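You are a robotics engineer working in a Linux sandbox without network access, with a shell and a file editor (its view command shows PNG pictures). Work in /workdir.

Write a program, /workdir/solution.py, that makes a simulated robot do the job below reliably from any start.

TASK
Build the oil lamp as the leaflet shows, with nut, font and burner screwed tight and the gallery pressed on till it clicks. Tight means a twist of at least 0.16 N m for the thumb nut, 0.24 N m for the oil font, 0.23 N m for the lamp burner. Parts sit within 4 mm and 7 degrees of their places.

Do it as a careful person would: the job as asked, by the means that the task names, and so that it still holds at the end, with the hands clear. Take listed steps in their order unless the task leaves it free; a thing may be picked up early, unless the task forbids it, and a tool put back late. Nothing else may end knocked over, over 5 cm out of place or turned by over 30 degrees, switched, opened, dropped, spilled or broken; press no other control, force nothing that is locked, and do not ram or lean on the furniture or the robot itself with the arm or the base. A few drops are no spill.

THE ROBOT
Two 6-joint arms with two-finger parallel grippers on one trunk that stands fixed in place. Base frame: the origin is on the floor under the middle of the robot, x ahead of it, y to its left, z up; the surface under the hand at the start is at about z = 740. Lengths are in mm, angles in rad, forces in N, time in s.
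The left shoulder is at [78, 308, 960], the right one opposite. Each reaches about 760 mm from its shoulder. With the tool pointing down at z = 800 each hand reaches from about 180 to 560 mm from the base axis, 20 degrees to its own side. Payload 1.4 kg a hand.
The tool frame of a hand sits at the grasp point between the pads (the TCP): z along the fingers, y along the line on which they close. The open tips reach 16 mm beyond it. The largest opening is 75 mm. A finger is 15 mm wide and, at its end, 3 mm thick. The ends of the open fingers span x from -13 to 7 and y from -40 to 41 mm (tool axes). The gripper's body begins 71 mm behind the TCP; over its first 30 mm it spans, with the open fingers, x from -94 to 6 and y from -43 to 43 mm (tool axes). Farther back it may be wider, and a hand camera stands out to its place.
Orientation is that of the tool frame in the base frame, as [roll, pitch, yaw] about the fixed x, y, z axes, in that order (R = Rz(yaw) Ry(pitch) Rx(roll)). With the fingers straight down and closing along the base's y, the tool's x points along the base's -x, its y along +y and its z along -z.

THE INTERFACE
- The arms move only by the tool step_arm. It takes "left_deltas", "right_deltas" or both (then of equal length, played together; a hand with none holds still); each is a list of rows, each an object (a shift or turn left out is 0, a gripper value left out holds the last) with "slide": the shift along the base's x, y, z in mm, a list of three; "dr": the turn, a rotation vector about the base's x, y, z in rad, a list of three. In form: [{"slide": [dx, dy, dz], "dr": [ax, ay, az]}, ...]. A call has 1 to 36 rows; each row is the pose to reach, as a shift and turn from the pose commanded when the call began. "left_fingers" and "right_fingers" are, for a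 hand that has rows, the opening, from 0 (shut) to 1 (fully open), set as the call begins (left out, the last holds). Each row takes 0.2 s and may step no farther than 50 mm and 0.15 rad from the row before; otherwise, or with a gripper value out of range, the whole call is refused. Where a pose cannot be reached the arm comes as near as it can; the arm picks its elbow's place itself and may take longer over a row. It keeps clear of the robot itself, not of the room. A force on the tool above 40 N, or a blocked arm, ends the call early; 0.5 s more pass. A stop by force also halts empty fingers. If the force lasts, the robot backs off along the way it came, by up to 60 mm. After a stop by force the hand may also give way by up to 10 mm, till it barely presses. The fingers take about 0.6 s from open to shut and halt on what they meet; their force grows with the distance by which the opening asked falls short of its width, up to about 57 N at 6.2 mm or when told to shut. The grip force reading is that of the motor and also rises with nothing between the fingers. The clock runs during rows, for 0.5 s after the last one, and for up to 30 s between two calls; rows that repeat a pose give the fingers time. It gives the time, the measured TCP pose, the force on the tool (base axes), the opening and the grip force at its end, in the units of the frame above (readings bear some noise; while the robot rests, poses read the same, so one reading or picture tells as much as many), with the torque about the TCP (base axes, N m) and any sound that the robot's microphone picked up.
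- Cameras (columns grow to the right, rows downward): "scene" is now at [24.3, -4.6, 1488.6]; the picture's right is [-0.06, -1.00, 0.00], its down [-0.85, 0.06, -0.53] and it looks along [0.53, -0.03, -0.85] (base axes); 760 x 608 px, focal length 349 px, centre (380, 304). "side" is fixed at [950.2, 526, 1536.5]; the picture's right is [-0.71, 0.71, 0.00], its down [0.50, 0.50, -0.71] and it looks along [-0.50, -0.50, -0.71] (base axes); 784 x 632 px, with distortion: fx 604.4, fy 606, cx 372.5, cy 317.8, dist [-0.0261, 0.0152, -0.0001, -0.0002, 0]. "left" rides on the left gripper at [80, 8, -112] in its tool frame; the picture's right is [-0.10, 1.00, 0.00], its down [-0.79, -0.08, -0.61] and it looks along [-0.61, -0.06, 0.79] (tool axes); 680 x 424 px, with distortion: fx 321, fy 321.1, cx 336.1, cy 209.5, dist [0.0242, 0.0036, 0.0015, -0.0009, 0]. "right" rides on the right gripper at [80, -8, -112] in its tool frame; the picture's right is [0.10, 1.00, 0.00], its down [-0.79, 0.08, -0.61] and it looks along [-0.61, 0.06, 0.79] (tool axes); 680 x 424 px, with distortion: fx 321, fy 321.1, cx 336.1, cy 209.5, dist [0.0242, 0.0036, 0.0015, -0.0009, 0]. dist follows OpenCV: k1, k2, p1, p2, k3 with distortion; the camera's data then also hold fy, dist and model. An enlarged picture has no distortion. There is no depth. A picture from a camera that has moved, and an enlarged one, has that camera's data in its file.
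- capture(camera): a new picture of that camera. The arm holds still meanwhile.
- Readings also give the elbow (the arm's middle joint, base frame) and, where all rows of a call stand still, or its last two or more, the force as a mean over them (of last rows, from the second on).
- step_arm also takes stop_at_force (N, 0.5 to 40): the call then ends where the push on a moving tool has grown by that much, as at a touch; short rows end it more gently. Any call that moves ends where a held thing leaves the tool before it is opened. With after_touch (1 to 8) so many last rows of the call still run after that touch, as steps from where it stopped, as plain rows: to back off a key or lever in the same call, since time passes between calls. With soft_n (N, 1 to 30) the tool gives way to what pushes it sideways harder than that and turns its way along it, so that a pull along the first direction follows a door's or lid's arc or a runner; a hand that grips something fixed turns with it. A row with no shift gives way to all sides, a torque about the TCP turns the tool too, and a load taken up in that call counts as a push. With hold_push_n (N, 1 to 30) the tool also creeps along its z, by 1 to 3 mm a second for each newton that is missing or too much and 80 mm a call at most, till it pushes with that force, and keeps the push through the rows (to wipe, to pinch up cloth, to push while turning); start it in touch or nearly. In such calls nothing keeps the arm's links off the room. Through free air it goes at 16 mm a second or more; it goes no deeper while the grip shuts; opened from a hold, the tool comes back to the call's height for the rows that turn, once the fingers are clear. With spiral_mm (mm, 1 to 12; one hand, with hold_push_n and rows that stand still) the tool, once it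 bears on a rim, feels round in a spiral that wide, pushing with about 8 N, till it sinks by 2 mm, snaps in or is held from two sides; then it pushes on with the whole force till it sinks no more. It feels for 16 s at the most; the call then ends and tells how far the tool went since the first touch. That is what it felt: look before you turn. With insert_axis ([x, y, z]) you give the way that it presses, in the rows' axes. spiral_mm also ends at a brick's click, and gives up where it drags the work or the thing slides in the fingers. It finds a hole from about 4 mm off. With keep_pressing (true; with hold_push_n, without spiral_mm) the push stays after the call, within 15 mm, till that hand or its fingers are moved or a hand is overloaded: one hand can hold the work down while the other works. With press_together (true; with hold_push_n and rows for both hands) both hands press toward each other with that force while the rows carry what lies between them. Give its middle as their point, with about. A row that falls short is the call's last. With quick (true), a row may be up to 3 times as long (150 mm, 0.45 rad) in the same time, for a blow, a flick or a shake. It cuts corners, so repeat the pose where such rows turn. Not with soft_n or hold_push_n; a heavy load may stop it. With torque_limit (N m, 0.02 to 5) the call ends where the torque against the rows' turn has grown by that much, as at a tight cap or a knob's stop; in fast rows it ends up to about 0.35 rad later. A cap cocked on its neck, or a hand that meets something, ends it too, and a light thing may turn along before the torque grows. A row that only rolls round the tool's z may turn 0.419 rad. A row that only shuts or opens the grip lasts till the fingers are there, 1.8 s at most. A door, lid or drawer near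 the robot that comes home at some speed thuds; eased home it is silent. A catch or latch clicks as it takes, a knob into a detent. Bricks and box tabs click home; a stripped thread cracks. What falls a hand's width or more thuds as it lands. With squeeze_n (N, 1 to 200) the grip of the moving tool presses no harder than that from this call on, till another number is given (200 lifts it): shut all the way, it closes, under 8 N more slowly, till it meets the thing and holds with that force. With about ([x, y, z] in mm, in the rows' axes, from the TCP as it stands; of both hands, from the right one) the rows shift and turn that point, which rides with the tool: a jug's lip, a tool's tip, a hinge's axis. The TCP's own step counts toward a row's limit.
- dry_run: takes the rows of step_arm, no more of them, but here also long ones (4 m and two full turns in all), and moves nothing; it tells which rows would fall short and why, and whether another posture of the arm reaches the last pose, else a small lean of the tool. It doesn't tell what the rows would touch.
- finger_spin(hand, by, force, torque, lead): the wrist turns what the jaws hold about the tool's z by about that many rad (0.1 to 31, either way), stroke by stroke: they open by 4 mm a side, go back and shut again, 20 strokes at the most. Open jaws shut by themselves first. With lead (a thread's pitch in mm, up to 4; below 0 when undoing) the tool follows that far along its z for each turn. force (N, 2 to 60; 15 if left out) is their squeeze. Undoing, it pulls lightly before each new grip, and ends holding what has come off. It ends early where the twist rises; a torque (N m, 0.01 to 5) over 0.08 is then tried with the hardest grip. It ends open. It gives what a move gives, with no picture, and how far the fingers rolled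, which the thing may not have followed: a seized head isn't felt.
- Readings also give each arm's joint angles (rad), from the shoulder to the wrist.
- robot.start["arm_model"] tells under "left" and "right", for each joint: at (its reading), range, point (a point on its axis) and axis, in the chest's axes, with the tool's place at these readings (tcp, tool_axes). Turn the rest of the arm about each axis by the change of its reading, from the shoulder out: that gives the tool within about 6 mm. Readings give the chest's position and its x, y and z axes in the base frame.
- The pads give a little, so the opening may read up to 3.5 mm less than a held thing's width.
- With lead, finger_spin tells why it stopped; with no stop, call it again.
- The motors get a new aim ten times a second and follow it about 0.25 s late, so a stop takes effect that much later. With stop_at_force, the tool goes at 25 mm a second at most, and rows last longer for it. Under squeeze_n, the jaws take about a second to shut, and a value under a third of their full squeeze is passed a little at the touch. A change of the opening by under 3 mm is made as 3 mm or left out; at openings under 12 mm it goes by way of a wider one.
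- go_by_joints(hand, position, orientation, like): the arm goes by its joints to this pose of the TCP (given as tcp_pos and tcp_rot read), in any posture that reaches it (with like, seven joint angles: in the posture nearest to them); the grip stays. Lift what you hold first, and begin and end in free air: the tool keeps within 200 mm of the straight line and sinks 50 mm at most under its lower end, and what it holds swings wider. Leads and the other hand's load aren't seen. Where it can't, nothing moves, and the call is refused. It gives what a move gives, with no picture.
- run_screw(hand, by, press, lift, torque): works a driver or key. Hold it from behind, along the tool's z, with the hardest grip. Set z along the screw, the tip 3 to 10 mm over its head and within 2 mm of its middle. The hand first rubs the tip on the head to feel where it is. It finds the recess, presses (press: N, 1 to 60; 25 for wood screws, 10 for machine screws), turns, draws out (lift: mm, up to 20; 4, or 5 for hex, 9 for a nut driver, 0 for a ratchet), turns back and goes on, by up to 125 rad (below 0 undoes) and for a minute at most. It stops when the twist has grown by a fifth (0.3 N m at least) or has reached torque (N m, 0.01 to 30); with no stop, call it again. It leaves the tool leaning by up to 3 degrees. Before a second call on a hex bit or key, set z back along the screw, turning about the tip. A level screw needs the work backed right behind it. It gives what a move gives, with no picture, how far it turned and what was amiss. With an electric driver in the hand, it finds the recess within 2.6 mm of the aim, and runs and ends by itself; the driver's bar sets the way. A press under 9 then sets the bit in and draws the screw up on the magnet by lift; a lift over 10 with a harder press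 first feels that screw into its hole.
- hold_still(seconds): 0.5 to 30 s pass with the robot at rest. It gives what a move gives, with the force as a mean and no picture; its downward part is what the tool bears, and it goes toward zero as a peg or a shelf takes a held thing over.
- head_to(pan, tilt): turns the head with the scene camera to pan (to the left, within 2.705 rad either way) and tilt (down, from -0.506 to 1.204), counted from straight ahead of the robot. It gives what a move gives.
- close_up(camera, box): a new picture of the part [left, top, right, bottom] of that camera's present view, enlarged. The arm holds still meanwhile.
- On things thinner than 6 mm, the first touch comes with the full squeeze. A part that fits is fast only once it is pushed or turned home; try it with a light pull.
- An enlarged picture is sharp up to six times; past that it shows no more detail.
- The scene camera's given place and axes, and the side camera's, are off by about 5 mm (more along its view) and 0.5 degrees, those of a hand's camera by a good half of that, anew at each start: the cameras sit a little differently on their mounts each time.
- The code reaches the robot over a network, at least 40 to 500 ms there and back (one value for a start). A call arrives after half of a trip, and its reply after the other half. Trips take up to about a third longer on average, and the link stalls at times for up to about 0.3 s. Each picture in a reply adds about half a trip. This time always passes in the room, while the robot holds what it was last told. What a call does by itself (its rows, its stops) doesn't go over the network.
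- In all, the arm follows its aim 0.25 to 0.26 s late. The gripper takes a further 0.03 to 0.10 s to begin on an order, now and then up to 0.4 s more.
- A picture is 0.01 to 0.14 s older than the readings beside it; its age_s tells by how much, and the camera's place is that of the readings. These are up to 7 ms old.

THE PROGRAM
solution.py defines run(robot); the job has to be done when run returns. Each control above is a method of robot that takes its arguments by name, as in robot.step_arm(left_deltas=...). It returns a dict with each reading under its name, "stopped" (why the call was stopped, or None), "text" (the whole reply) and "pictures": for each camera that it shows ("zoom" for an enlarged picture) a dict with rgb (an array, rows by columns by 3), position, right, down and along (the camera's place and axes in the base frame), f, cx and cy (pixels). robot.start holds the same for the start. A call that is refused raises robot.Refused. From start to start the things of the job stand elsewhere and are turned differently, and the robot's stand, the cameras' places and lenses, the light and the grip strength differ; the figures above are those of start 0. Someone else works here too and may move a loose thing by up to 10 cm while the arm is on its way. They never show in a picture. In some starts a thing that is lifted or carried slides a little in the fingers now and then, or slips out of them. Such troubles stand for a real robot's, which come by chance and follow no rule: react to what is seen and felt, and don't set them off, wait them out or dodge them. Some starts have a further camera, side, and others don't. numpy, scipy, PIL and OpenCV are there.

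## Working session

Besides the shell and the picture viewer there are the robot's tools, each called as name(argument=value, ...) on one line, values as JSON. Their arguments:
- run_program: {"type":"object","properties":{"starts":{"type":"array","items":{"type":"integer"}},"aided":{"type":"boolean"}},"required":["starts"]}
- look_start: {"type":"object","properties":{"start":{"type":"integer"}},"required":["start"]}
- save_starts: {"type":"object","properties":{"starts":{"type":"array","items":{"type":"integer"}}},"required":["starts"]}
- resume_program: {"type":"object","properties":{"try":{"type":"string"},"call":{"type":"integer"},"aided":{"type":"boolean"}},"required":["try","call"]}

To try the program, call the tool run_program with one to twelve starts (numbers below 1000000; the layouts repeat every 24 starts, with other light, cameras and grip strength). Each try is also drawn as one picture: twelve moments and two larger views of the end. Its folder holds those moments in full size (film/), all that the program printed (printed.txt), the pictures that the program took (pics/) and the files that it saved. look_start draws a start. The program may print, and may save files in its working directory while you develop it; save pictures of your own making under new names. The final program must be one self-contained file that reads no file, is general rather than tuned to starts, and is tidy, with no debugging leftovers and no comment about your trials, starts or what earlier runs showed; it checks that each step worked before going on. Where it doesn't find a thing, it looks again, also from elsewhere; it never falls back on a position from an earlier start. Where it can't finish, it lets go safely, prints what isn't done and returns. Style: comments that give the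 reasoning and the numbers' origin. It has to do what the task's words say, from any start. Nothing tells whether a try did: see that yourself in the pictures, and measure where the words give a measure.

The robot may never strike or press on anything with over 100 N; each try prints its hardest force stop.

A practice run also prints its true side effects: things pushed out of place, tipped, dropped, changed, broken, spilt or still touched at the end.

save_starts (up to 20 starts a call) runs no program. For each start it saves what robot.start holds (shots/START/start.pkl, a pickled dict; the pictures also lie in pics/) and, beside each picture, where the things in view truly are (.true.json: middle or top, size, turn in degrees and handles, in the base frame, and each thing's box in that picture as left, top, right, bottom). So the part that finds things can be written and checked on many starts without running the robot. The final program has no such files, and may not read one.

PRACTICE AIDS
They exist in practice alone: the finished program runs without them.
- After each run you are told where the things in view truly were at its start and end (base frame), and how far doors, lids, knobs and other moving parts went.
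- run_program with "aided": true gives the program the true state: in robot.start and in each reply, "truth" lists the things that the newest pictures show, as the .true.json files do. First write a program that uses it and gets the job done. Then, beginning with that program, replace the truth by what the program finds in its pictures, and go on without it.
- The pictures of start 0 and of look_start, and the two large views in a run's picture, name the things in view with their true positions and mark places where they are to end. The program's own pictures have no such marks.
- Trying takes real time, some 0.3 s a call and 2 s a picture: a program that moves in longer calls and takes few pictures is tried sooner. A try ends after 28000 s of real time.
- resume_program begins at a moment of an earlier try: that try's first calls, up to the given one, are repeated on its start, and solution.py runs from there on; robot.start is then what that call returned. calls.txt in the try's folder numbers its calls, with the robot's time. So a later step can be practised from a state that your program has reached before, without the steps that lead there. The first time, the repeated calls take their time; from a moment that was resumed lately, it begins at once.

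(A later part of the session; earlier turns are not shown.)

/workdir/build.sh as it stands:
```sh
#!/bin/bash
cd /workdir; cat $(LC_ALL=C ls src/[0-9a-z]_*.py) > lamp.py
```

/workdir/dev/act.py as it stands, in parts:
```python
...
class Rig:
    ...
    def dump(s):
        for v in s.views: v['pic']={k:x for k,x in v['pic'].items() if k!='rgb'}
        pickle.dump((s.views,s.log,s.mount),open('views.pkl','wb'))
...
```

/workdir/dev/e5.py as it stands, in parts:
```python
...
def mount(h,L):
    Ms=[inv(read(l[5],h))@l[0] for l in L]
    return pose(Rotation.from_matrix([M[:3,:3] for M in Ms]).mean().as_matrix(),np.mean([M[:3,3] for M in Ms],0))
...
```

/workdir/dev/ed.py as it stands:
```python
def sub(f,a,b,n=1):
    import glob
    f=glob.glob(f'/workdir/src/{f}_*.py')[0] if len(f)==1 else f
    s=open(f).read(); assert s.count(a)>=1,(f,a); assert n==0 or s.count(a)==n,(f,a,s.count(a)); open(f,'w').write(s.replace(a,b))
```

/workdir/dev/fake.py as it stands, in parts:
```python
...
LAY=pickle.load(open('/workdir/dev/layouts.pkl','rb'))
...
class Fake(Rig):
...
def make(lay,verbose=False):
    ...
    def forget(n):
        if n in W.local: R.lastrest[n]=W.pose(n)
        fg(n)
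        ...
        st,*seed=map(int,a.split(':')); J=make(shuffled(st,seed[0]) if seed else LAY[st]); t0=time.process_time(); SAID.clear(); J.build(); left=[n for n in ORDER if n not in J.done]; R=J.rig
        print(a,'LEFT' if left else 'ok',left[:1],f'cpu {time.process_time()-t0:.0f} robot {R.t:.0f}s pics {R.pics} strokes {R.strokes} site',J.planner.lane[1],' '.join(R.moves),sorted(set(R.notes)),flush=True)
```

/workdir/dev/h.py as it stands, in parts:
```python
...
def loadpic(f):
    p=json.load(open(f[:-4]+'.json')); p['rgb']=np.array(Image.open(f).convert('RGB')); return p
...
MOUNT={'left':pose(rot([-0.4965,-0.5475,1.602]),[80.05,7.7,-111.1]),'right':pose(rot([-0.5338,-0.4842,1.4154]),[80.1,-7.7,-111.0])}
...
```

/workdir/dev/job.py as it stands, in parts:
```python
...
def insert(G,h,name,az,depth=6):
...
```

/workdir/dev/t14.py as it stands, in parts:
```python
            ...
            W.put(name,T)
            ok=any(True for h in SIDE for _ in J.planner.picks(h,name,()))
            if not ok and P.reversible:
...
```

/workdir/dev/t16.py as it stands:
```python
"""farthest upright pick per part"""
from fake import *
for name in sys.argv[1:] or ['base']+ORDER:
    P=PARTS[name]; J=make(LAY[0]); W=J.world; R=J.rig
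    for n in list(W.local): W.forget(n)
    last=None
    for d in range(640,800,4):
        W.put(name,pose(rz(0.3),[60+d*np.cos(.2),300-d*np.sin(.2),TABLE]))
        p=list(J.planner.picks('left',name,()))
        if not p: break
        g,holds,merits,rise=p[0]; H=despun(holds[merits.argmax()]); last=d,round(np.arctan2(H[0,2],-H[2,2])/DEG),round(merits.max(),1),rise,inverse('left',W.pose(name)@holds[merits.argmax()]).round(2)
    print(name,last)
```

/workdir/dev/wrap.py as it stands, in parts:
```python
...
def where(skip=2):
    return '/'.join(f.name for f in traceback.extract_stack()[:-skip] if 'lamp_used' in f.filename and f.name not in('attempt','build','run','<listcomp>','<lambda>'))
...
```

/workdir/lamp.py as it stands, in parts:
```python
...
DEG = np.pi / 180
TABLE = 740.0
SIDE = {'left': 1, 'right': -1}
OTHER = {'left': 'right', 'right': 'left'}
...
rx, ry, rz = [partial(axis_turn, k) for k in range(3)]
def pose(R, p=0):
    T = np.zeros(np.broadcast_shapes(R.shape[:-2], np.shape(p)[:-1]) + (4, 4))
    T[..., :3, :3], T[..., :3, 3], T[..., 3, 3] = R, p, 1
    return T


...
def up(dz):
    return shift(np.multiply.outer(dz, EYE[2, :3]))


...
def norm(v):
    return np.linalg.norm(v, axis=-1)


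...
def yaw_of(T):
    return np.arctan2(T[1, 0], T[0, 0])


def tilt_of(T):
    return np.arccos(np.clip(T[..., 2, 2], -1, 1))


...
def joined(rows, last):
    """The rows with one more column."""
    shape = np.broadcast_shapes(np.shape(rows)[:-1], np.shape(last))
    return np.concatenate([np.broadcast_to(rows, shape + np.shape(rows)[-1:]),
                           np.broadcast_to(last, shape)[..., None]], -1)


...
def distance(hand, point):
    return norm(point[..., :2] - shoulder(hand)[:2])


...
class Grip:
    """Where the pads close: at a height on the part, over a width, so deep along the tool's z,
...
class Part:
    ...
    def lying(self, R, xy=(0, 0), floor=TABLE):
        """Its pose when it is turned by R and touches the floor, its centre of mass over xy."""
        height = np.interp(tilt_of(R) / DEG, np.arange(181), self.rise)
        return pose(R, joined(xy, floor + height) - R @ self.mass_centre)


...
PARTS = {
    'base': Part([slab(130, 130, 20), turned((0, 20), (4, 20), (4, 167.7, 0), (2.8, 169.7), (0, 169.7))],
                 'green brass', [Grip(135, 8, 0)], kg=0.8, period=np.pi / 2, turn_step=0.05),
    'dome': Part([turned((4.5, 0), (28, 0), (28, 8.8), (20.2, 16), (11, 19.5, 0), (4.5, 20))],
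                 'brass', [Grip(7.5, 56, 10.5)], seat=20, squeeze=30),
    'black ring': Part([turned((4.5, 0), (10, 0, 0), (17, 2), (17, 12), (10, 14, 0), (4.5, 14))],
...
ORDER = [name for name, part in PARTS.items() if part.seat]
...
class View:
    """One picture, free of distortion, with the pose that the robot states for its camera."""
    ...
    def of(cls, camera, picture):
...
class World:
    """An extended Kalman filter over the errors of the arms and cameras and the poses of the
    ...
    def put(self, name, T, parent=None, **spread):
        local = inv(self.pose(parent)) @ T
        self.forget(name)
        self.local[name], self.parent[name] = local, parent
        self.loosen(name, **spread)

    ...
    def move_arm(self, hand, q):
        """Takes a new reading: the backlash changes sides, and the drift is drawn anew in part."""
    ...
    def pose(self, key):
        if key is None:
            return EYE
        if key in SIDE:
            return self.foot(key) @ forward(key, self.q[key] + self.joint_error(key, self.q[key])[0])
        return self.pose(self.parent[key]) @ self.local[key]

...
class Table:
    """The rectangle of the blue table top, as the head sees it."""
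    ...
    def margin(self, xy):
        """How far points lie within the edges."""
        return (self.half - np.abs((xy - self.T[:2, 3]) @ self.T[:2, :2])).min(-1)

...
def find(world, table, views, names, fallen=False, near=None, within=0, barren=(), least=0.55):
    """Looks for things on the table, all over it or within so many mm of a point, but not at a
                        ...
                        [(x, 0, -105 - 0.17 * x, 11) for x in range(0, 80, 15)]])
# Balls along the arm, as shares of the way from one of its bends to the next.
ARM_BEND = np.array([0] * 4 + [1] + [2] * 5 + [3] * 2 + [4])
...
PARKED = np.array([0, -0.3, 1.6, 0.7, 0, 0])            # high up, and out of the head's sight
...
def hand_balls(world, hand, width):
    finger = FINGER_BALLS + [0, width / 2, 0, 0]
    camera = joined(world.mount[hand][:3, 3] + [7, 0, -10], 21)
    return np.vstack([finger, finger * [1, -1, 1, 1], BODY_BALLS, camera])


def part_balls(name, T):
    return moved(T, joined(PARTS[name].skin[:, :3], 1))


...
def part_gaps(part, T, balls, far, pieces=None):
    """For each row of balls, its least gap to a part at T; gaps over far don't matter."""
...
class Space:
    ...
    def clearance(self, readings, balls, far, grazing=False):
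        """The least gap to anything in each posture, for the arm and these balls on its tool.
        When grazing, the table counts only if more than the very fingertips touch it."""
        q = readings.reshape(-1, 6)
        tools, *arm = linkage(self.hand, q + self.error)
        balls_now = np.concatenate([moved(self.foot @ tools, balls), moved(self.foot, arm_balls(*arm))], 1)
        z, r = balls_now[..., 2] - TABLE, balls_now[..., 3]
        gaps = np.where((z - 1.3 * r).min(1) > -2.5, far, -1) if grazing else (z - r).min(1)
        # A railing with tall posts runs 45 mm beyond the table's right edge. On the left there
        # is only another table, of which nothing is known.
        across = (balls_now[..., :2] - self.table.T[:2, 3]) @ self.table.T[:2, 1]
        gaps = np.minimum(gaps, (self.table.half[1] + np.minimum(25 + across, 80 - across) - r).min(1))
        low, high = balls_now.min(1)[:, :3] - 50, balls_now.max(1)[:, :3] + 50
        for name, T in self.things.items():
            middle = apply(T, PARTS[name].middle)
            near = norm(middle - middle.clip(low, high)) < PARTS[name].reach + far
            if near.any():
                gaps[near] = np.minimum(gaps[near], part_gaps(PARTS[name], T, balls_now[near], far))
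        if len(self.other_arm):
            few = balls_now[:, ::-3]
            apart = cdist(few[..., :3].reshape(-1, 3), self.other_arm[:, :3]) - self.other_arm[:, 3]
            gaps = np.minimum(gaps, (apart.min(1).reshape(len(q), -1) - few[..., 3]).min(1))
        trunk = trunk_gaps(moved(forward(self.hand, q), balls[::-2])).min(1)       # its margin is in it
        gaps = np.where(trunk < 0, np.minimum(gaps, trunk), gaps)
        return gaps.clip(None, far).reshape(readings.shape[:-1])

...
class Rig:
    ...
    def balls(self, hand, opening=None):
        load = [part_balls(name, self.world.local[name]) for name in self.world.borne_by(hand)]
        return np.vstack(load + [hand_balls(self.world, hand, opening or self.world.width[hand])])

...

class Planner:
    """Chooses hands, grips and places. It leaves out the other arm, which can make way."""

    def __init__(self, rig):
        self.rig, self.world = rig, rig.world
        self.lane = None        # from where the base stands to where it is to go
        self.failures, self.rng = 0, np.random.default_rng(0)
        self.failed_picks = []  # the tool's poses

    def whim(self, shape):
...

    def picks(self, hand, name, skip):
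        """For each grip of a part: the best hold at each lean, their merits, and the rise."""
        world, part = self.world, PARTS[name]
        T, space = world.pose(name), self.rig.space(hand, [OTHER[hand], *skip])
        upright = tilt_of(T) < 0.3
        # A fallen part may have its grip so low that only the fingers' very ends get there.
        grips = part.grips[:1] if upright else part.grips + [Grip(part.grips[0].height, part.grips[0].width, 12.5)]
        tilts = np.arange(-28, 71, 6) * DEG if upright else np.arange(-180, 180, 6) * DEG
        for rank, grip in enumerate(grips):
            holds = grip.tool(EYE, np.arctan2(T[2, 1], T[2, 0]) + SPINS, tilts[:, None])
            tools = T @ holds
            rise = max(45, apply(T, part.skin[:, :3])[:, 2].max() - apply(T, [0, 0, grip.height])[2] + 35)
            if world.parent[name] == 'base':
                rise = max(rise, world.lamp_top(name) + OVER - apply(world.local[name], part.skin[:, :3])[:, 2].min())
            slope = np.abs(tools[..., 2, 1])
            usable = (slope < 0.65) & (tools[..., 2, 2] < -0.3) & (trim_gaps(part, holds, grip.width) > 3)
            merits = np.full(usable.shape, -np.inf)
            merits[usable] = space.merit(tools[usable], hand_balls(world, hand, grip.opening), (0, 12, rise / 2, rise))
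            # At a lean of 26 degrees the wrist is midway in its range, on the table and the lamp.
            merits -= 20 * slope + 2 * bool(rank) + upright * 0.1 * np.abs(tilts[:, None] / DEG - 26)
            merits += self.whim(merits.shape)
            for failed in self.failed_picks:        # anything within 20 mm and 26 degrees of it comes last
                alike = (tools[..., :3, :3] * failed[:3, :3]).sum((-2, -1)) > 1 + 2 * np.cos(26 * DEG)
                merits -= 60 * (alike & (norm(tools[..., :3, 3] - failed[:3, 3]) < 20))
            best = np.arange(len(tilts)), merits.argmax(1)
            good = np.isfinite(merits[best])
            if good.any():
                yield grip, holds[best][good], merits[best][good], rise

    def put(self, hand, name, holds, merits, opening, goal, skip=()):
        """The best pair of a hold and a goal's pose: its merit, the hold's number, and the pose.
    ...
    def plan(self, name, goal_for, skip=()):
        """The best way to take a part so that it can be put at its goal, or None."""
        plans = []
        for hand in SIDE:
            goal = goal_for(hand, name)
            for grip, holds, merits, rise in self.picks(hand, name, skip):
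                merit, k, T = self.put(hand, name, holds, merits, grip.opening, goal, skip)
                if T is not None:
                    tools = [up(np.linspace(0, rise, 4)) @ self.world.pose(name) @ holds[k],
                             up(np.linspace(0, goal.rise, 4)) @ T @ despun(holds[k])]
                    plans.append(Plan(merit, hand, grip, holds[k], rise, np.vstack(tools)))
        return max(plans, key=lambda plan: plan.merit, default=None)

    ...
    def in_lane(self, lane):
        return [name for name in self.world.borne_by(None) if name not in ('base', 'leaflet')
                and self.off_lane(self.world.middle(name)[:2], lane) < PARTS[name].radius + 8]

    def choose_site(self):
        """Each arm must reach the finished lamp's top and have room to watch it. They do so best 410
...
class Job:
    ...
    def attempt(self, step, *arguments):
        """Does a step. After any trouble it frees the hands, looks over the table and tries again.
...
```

```bash
cd /workdir/dev; cat > /tmp/new.txt <<'EOF'
12 596 81 117;393 418;403 -254;423 131;279 207;357 116;358 -119;582 -299;450 256;314 -42;555 237;644 382;327 -205;494 336;404 -28;431 -170
13 545 61 -89;321 202;479 -166;698 254;327 271;440 -70;397 18;623 -331;611 256;408 138;504 505;442 371;345 -328;602 180;704 87;384 -221
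14 356 288 180;259 96;479 -253;461 170;227 181;267 19;552 -220;538 -368;259 334;535 -138;357 -133;610 196;465 -56;450 435;443 92;570 13
15 480 190 -90;415 635;542 -49;391 341;642 314;392 -4;312 195;565 -190;586 234;273 -74;663 491;416 476;359 -145;289 453;633 114;395 -253
16 633 17 177;433 135;422 -363;429 42;325 214;422 -70;361 -250;632 -346;738 137;565 -84;494 -58;505 303;391 -146;387 222;565 171;325 -31
17 477 37 -86;343 104;384 -93;451 283;404 447;314 -134;306 -56;544 -233;350 417;401 -285;608 211;583 349;677 14;424 390;512 184;365 -220
18 580 77 -23;396 491;437 22;361 391;342 119;396 -239;372 -132;623 -244;340 256;687 -68;432 161;658 475;491 -184;539 305;331 188;510 -78
EOF
cat > /tmp/t.py <<'EOF'
import sys; sys.path.insert(0,'/workdir/dev')
from fake import *
N=['base','dome','black ring','stem','brass ring','bead','cup','holder','wick','spreader','chimney','shade','crown','nut','font','burner']
P={st:{n:T[:2,3] for n,T in LAY[st][0].items() if n in N} for st in LAY}
for l in open('/tmp/new.txt'):
    st,r=l.split(' ',1); P[int(st)]={n:np.array(list(map(float,x.split()[:2]))) for n,x in zip(N,r.split(';'))}
for st in P:
    d=sorted([(int(min(distance(h,xy) for h in SIDE)),n,int(norm(xy)),xy.astype(int).tolist()) for n,xy in P[st].items()])[::-1]
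    print(st,d[:3], 'rmax',max(x[2] for x in d), 'table',(LAY[st][1][:2,3].round(),round(yaw_of(LAY[st][1])/DEG),LAY[st][2].round()) if st in LAY else '')
import matplotlib
EOF
python /tmp/t.py 2>&1 | grep -v "Traceback\|File\|import\|Module"
```

```text
0 [(653, 'spreader', 688, [681, -98]), (608, 'stem', 759, [664, 366]), (573, 'base', 590, [585, 70])] rmax 759 table (array([576.,  47.]), 1, array([360., 643.]))
1 [(636, 'shade', 725, [691, 219]), (617, 'nut', 778, [669, 397]), (606, 'spreader', 608, [607, 39])] rmax 778 table (array([577.,  45.]), 0, array([357., 640.]))
2 [(648, 'chimney', 687, [679, 108]), (587, 'black ring', 606, [601, -73]), (566, 'shade', 742, [614, 417])] rmax 742 table (array([625., 157.]), 0, array([360., 642.]))
3 [(630, 'shade', 809, [672, 449]), (624, 'font', 742, [684, 286]), (601, 'cup', 646, [635, 122])] rmax 809 table (array([636., 183.]), 0, array([364., 640.]))
4 [(659, 'spreader', 704, [694, 120]), (639, 'shade', 833, [667, 499]), (604, 'black ring', 618, [615, -60])] rmax 833 table (array([594., 146.]), 0, array([367., 652.]))
5 [(618, 'shade', 803, [656, 463]), (541, 'font', 617, [589, 185]), (520, 'holder', 558, [546, -115])] rmax 803 table (array([538., 190.]), 0, array([357., 640.]))
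6 [(583, 'wick', 699, [643, 274]), (582, 'burner', 648, [626, 167]), (552, 'shade', 758, [578, 490])] rmax 758 table (array([597., 132.]), 0, array([370., 649.]))
7 [(652, 'shade', 800, [708, 371]), (607, 'base', 620, [617, 59]), (572, 'dome', 666, [627, 223])] rmax 800 table (array([623.,  56.]), 0, array([361., 638.]))
8 [(635, 'burner', 632, [632, -22]), (628, 'shade', 745, [688, 287]), (605, 'spreader', 629, [624, -79])] rmax 745 table (array([580.,  -8.]), 0, array([360., 647.]))
9 [(686, 'crown', 759, [736, -184]), (677, 'base', 714, [707, 99]), (597, 'nut', 780, [639, 447])] rmax 780 table (array([673.,  93.]), 0, array([359., 640.]))
10 [(602, 'black ring', 588, [588, -9]), (569, 'shade', 719, [627, 351]), (515, 'cup', 535, [528, 84])] rmax 719 table (array([545., 145.]), -1, array([365., 649.]))
11 [(620, 'font', 619, [619, 31]), (513, 'wick', 570, [550, 149]), (513, 'holder', 672, [570, -356])] rmax 672 table (array([590.,  50.]), 1, array([366., 648.]))
12 [(589, 'shade', 748, [644, 382]), (579, 'base', 601, [596, 81]), (522, 'holder', 654, [582, -299])] rmax 748 table 
13 [(678, 'font', 709, [704, 87]), (639, 'stem', 742, [698, 254]), (563, 'holder', 705, [623, -331])] rmax 742 table 
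14 [(585, 'burner', 570, [570, 13]), (559, 'shade', 640, [610, 196]), (501, 'spreader', 552, [535, -138])] rmax 651 table 
15 [(632, 'chimney', 825, [663, 491]), (602, 'font', 643, [633, 114]), (582, 'brass ring', 714, [642, 314])] rmax 825 table 
16 [(697, 'wick', 750, [738, 137]), (639, 'base', 633, [633, 17]), (573, 'holder', 720, [632, -346])] rmax 750 table 
17 [(680, 'crown', 677, [677, 14]), (555, 'chimney', 643, [608, 211]), (525, 'shade', 679, [583, 349])] rmax 679 table 
18 [(668, 'spreader', 690, [687, -68]), (623, 'shade', 811, [658, 475]), (565, 'holder', 669, [623, -244])] rmax 811 table 
```

```bash
cd /workdir/dev; python - <<'EOF'
from ed import sub
sub('6',"""    camera = joined(world.mount[hand][:3, 3] + [7, 0, -10], 21)
""","""    camera = joined(world.mount[hand][:3, 3] + [7, 0, -10], CAMERA_BALL)
""")
sub('6',"""# Balls along the arm, as shares""","""CAMERA_BALL = 21        # round a cube of 25 mm
# Balls along the arm, as shares""")
sub('6',"""        gaps = np.where((z - 1.3 * r).min(1) > -2.5, far, -1) if grazing else (z - r).min(1)
""","""        # The fingers' corners jut out of their balls. The camera comes low only at a lean of about
        # 55 degrees, where a flat side of it faces the table.
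        lowest = (z - np.where(r == CAMERA_BALL, 18, 1.3 * r)).min(1)
        gaps = np.where(lowest > -2.5, far, -1) if grazing else (z - r).min(1)
""")
sub('9','''    def picks(self, hand, name, skip):
        """For each grip of a part: the best hold at each lean, their merits, and the rise."""
        world, part = self.world, PARTS[name]
        T, space = world.pose(name), self.rig.space(hand, [OTHER[hand], *skip])
        upright = tilt_of(T) < 0.3
        # A fallen part may have its grip so low that only the fingers' very ends get there.
        grips = part.grips[:1] if upright else part.grips + [Grip(part.grips[0].height, part.grips[0].width, 12.5)]
        tilts = np.arange(-28, 71, 6) * DEG if upright else np.arange(-180, 180, 6) * DEG
        for rank, grip in enumerate(grips):
''','''    def picks(self, hand, name, skip, anyhow):
        """For each grip of a part: the best hold at each lean, their merits, and the rise. If it
        is only to be moved over the table, it may be held anyhow."""
        world, part = self.world, PARTS[name]
        T, space = world.pose(name), self.rig.space(hand, [OTHER[hand], *skip])
        upright = tilt_of(T) < 0.3
        for grip, tilts, cost in ways_to_grip(part, upright, anyhow):
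''')
sub('9',"merits -= 20 * slope + 2 * bool(rank) + upright","merits -= cost + 20 * slope + upright")
sub('9',"in self.picks(hand, name, skip):","in self.picks(hand, name, skip, goal_for == self.on_table):")
sub('9','''class Planner:
''','''def ways_to_grip(part, upright, anyhow):
    """The grips of a part, each with the leans to try and a cost."""
    usual = part.grips[0]
    if upright:
        # Leaning out, the hand reaches 2.4 mm farther per degree, till its camera meets the table.
        # So a far part is taken 3 mm higher up, by the fingers' very ends, at finely stepped leans.
        far = Grip(usual.height + 3, usual.width, 12.5), np.arange(48, 76) * DEG, 10
        return [(usual, np.arange(-28, 71, 6) * DEG, 0)] + [far] * anyhow
    # A fallen part may have its grip so low that only the fingers' very ends get there.
    grips = part.grips + [Grip(usual.height, usual.width, 12.5)]
    return [(grip, np.arange(-180, 180, 6) * DEG, 2 * (grip is not usual)) for grip in grips]


class Planner:
''')
sub('t16.py',"J.planner.picks('left',name,())","J.planner.picks('left',name,(),True)")
sub('t16.py',"p[0]","p[-1]")
sub('t16.py',"range(640,800,4)","range(640,800,2)")
sub('t14.py',"picks(h,name,())","picks(h,name,(),True)",0)
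EOF
cd ..; ./build.sh; cd dev; python t16.py
```

```text
base (748, 72, np.float64(-12.9), np.float64(66.70000000000005), array([-0.18,  1.28,  0.68, -0.07,  0.11,  0.03]))
dome (712, 55, np.float64(-10.8), 45, array([-0.18,  1.5 ,  0.49,  0.19,  0.09,  0.06]))
black ring (712, 55, np.float64(-10.8), 45, array([-0.18,  1.5 ,  0.49,  0.19,  0.09,  0.06]))
stem (718, 57, np.float64(-11.0), np.float64(57.0), array([-0.18,  1.5 ,  0.5 ,  0.15,  0.09,  0.06]))
brass ring (712, 55, np.float64(-10.8), 45, array([-0.18,  1.5 ,  0.49,  0.19,  0.09,  0.06]))
bead (718, 57, np.float64(-11.0), 45, array([-0.18,  1.5 ,  0.5 ,  0.15,  0.09,  0.06]))
cup (716, 56, np.float64(-11.2), 45, array([-0.18,  1.52,  0.46,  0.19,  0.09,  0.06]))
nut (712, 55, np.float64(-10.8), 45, array([-0.18,  1.5 ,  0.49,  0.19,  0.09,  0.06]))
font (758, 72, np.float64(-13.0), 45, array([-0.18,  1.53,  0.45, -0.1 ,  0.11,  0.03]))
holder (706, 55, np.float64(-11.8), np.float64(49.700000000000045), array([-0.26,  1.52,  0.45,  0.25, -0.3 , -0.22]))
burner (716, 56, np.float64(-11.4), np.float64(63.5), array([-0.18,  1.52,  0.46,  0.19,  0.09,  0.06]))
wick (722, 58, np.float64(-11.4), 45, array([-0.18,  1.52,  0.47,  0.15,  0.09,  0.06]))
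gallery (718, 57, np.float64(-11.0), 45, array([-0.18,  1.5 ,  0.5 ,  0.15,  0.09,  0.06]))
spreader (730, 61, np.float64(-11.5), 45, array([-0.18,  1.51,  0.49,  0.08,  0.1 ,  0.05]))
chimney (756, 72, np.float64(-12.7), np.float64(54.200000000000045), array([-0.18,  1.43,  0.54, -0.09,  0.11,  0.03]))
shade (758, 72, np.float64(-12.8), 45, array([-0.18,  1.51,  0.46, -0.09,  0.11,  0.03]))
crown (718, 57, np.float64(-10.9), 45, array([-0.18,  1.5 ,  0.5 ,  0.15,  0.09,  0.06]))
```

```bash
cd /workdir/dev; cat > addlay.py <<'EOF'
"""adds layouts from the stored first tiles of a run"""
from h import *
import lamp
LAY=pickle.load(open('layouts.pkl','rb'))
for d in sorted(glob.glob(f'/workdir/runs/{sys.argv[1]}/pics/')):
    fs=[f for f in sorted(glob.glob(d+'???_*.png')) if '/000_' not in f]; st=int(d.split('start')[1].split('/')[0])%24
    W=World(MOUNT)
    for h in SIDE: W.move_arm(h,PARKED.copy()); W.width[h]=75
    whole=View.of('scene',loadpic(fs[0])); tb=Table(whole)
    find(W,tb,[whole],['leaflet'],least=0.3)
    r=find(W,tb,[View.of('scene',loadpic(f)) for f in fs[1:9]],[n for n in PARTS if n!='leaflet'])
    LAY[st]=({n:pose(W.pose(n)[:3,:3],[*W.pose(n)[:2,3],TABLE]) for n in W.local},tb.T,tb.half)
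    print(st,'lost',[n for n in PARTS if n not in W.local],{k:round(float(v),2) for k,v in r.items() if v<0.75},W.pose('wick')[:2,3],flush=True)
pickle.dump(LAY,open('layouts.pkl','wb'))
EOF
cp layouts.pkl layouts12.pkl; python addlay.py '032_*'; python fake.py 16 17 18 13 9 | cut -c1-500
```

```text
12 lost [] {'chimney': 0.73} [449.11 253.98]
13 lost [] {} [614.77 263.62]
14 lost [] {'base': 0.72} [242.91 338.66]
15 lost [] {'wick': 0.6} [580.8  232.51]
16 lost [] {'spreader': 0.61} [734.04 137.9 ]
17 lost [] {'chimney': 0.69} [349.3  415.95]
18 lost [] {'base': 0.73, 'chimney': 0.71} [342.35 253.94]
16 ok [] cpu 9 robot 1728s pics 328 strokes 0 site [389.97   0.34] stem/r26 burne/r26 chimn/r26 bead/r26 sprea/r26 base/l50 dome/l26 black/r26 stem/r26 brass/r26 bead/r26 cup/r26 nut/l26 [l5 4.0] font/l26 [l25 2.5] holde/r26 burne/r26 [l30 2.5] wick/l56 galle/r26 sprea/r26 chimn/r38 shade/l50 crown/r38 ['HIT holder -1.2 glide/lower/put_on', 'HIT holder -1.2 release/put_on/add']
17 ok [] cpu 8 robot 1698s pics 307 strokes 0 site [439.79  10.15] base/l26 dome/l26 black/r26 stem/l26 brass/l26 bead/r26 cup/l26 nut/l26 [l15 2.7] font/l26 [l30 2.3] holde/r26 burne/r26 [l35 2.3] wick/l32 galle/r32 sprea/r32 chimn/l44 shade/l56 crown/l56 ['HIT holder -1.2 glide/lower/put_on', 'HIT holder -1.2 release/put_on/add']
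18 ok [] cpu 8 robot 1636s pics 310 strokes 0 site [390.    0.4] burne/l32 black/r26 base/l38 dome/l26 black/r26 stem/l26 brass/r26 bead/r26 cup/l26 nut/l26 [l5 4.0] font/l26 [l25 2.5] holde/r26 burne/l26 [l30 2.5] wick/l26 galle/r26 sprea/r50 chimn/l38 shade/l50 crown/r38 ['HIT holder -1.2 glide/lower/put_on', 'HIT holder -1.2 release/put_on/add']
13 ok [] cpu 8 robot 1647s pics 310 strokes 0 site [390.02   0.42] cup/r26 bead/r26 base/l32 dome/r26 black/r26 stem/l44 brass/l26 bead/r26 cup/r26 nut/l26 [l5 4.0] font/l56 [l25 2.5] holde/r26 burne/r26 [l30 2.5] wick/l26 galle/r26 sprea/l26 chimn/l38 shade/l50 crown/r38 ['HIT holder -1.2 glide/lower/put_on', 'HIT holder -1.2 release/put_on/add']
9 ok [] cpu 8 robot 1733s pics 325 strokes 0 site [419.83  30.14] dome/l26 stem/l26 burne/r26 sprea/l26 base/l62 dome/l26 black/r32 stem/l26 brass/l26 bead/l26 cup/r26 nut/l32 [l5 4.0] font/l26 [l30 2.5] holde/r32 burne/r26 [l25 2.3] wick/l26 galle/r32 sprea/l26 chimn/l38 shade/l50 crown/r56 ['HIT holder -1.4 glide/lower/put_on', 'HIT holder -1.4 release/put_on/add']
```

```bash
cd /workdir/dev; cat > t17.py <<'EOF'
"""far upright parts, whole step: t17.py seed dist names..."""
from fake import *
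rng=np.random.default_rng(int(sys.argv[1])); D=float(sys.argv[2])
for name in sys.argv[3:] or ORDER:
    P=PARTS[name]
    st=int(rng.integers(19)); J=make(LAY[st]); W=J.world; R=J.rig
    J.planner.choose_site(); site=J.planner.lane[1]; J.planner.lane=np.array([site,site])
    W.put('base',pose(rz(rng.uniform(0,6)),[*site,TABLE]))
    for n in ORDER[:ORDER.index(name)]: W.put(n,W.pose('base')@up(PARTS[n].seat),'base')
    for n in J.planner.in_lane(J.planner.lane): W.forget(n)
    W.forget(name); J.scout.lost=lambda:[] if name in W.local else [name]
    while True:
        xy=rng.uniform([600,-300],[800,600]); T=P.lying(rz(rng.uniform(0,6.3)),xy)
        if R.table.margin(xy)>20 and abs(min(distance(h,xy) for h in SIDE)-D)<1 and all(part_gaps(PARTS[o],W.pose(o),part_balls(name,T),50)>25 for o in W.local): break
    W.put(name,T); t0=time.process_time(); SAID.clear(); ok=J.attempt(J.add,name)
    print(name,xy.round(),'ok' if ok else 'FAIL',f'cpu {time.process_time()-t0:.0f}',' '.join(R.moves),sorted(set(R.notes)),flush=True)
EOF
(python t17.py 1 706 > /tmp/a.txt & python t17.py 2 710 > /tmp/b.txt; wait); cut -c1-220 /tmp/a.txt /tmp/b.txt
```

```text
dome [757. 188.] ok cpu 1 dome/l55(-6) dome/l26 []
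black ring [ 764. -262.] ok cpu 0 black/r55(-4) black/r26 []
stem [765. 255.] ok cpu 0 stem/l57(-3) stem/l26 []
brass ring [765. 315.] ok cpu 0 brass/l55(-5) brass/l26 []
bead [732. 516.] ok cpu 0 bead/l57(-2) bead/l26 []
cup [742. 482.] ok cpu 0 cup/l56(-3) cup/l26 []
nut [740. 112.] ok cpu 1 nut/l55(-3) nut/l26 [l10 2.9] []
    Trouble: no hand can get at the font. @add:60/add:2522/fetch:2190/take:2185/move_aside:2210/fetch:2190/take:2186
font [ 761. -212.] FAIL cpu 0  []
    Trouble: no hand can get at the holder. @add:60/add:2522/fetch:2190/take:2185/move_aside:2210/fetch:2190/take:2186
holder [756. 177.] FAIL cpu 2  []
burner [758. 404.] ok cpu 1 burne/l56(-3) burne/l26 [l35 2.5] []
wick [731. 517.] ok cpu 0 wick/l56 []
gallery [740. 488.] ok cpu 1 galle/l55(-10) galle/l26 []
spreader [766. 323.] ok cpu 0 sprea/l56 []
chimney [724. 538.] ok cpu 0 chimn/l68 []
shade [753. 164.] ok cpu 0 shade/l62 []
crown [719. 552.] ok cpu 0 crown/l56 []
dome [724.  47.] ok cpu 1 font/l38 dome/l55(-5) dome/l26 []
black ring [743. 109.] ok cpu 0 black/l55(-4) black/l26 []
stem [770. 325.] ok cpu 1 shade/l32 stem/l57(-4) stem/l26 []
brass ring [767. 373.] ok cpu 0 brass/l55(-4) brass/l26 []
bead [737. 511.] ok cpu 0 bead/l57(-3) bead/l26 []
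cup [750. 135.] ok cpu 0 cup/l56(-6) cup/l26 []
    Trouble: no hand can get at the nut. @add:60/add:2522/fetch:2190/take:2185/move_aside:2210/fetch:2190/take:2186
nut [737.  85.] FAIL cpu 1  []
font [736. 517.] ok cpu 1 font/l68(6) [l25 2.3] []
holder [766. 381.] ok cpu 0 holde/l55(-4) holde/l26 ['HIT holder -1.2 glide/lower/put_on', 'HIT holder -1.2 release/put_on/add']
burner [769. 337.] ok cpu 1 burne/l56(-8) burne/l26 [r30 2.5] []
wick [766. 381.] ok cpu 0 wick/l56(5) []
gallery [770. 294.] ok cpu 1 galle/l57(-3) galle/l26 []
spreader [745. 485.] ok cpu 1 sprea/l56(6) []
chimney [763. 205.] ok cpu 0 chimn/l62(4) []
shade [753. 144.] ok cpu 0 shade/l68 []
    Trouble: no hand can get at the crown. @add:60/add:2522/fetch:2190/take:2185/move_aside:2210/fetch:2190/take:2186
crown [ 758. -167.] FAIL cpu 1  []
```

```bash
cd /workdir; ls; wc -l lamp.py solution.py; diff lamp.py solution.py | head -120
```

```text
build.sh
dev
lamp.py
pics
runs
shots
solution.py
src
start0
  2592 lamp.py
  2577 solution.py
  5169 total
1265d1264
< CAMERA_BALL = 21        # round a cube of 25 mm
1279c1278
<     camera = joined(world.mount[hand][:3, 3] + [7, 0, -10], CAMERA_BALL)
---
>     camera = joined(world.mount[hand][:3, 3] + [7, 0, -10], 21)
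1345,1348c1344
<         # The fingers' corners jut out of their balls. The camera comes low only at a lean of about
<         # 55 degrees, where a flat side of it faces the table.
<         lowest = (z - np.where(r == CAMERA_BALL, 18, 1.3 * r)).min(1)
<         gaps = np.where(lowest > -2.5, far, -1) if grazing else (z - r).min(1)
---
>         gaps = np.where((z - 1.3 * r).min(1) > -2.5, far, -1) if grazing else (z - r).min(1)
1925,1937d1920
< def ways_to_grip(part, upright, anyhow):
<     """The grips of a part, each with the leans to try and a cost."""
<     usual = part.grips[0]
<     if upright:
<         # Leaning out, the hand reaches 2.4 mm farther per degree, till its camera meets the table.
<         # So a far part is taken 3 mm higher up, by the fingers' very ends, at finely stepped leans.
<         far = Grip(usual.height + 3, usual.width, 12.5), np.arange(48, 76) * DEG, 10
<         return [(usual, np.arange(-28, 71, 6) * DEG, 0)] + [far] * anyhow
<     # A fallen part may have its grip so low that only the fingers' very ends get there.
<     grips = part.grips + [Grip(usual.height, usual.width, 12.5)]
<     return [(grip, np.arange(-180, 180, 6) * DEG, 2 * (grip is not usual)) for grip in grips]
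< 
< 
1954,1956c1937,1938
<     def picks(self, hand, name, skip, anyhow):
<         """For each grip of a part: the best hold at each lean, their merits, and the rise. If it
<         is only to be moved over the table, it may be held anyhow."""
---
>     def picks(self, hand, name, skip):
>         """For each grip of a part: the best hold at each lean, their merits, and the rise."""
1960c1942,1945
<         for grip, tilts, cost in ways_to_grip(part, upright, anyhow):
---
>         # A fallen part may have its grip so low that only the fingers' very ends get there.
>         grips = part.grips[:1] if upright else part.grips + [Grip(part.grips[0].height, part.grips[0].width, 12.5)]
>         tilts = np.arange(-28, 71, 6) * DEG if upright else np.arange(-180, 180, 6) * DEG
>         for rank, grip in enumerate(grips):
1971c1956
<             merits -= cost + 20 * slope + upright * 0.1 * np.abs(tilts[:, None] / DEG - 26)
---
>             merits -= 20 * slope + 2 * bool(rank) + upright * 0.1 * np.abs(tilts[:, None] / DEG - 26)
2006c1991
<             for grip, holds, merits, rise in self.picks(hand, name, skip, goal_for == self.on_table):
---
>             for grip, holds, merits, rise in self.picks(hand, name, skip):
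```

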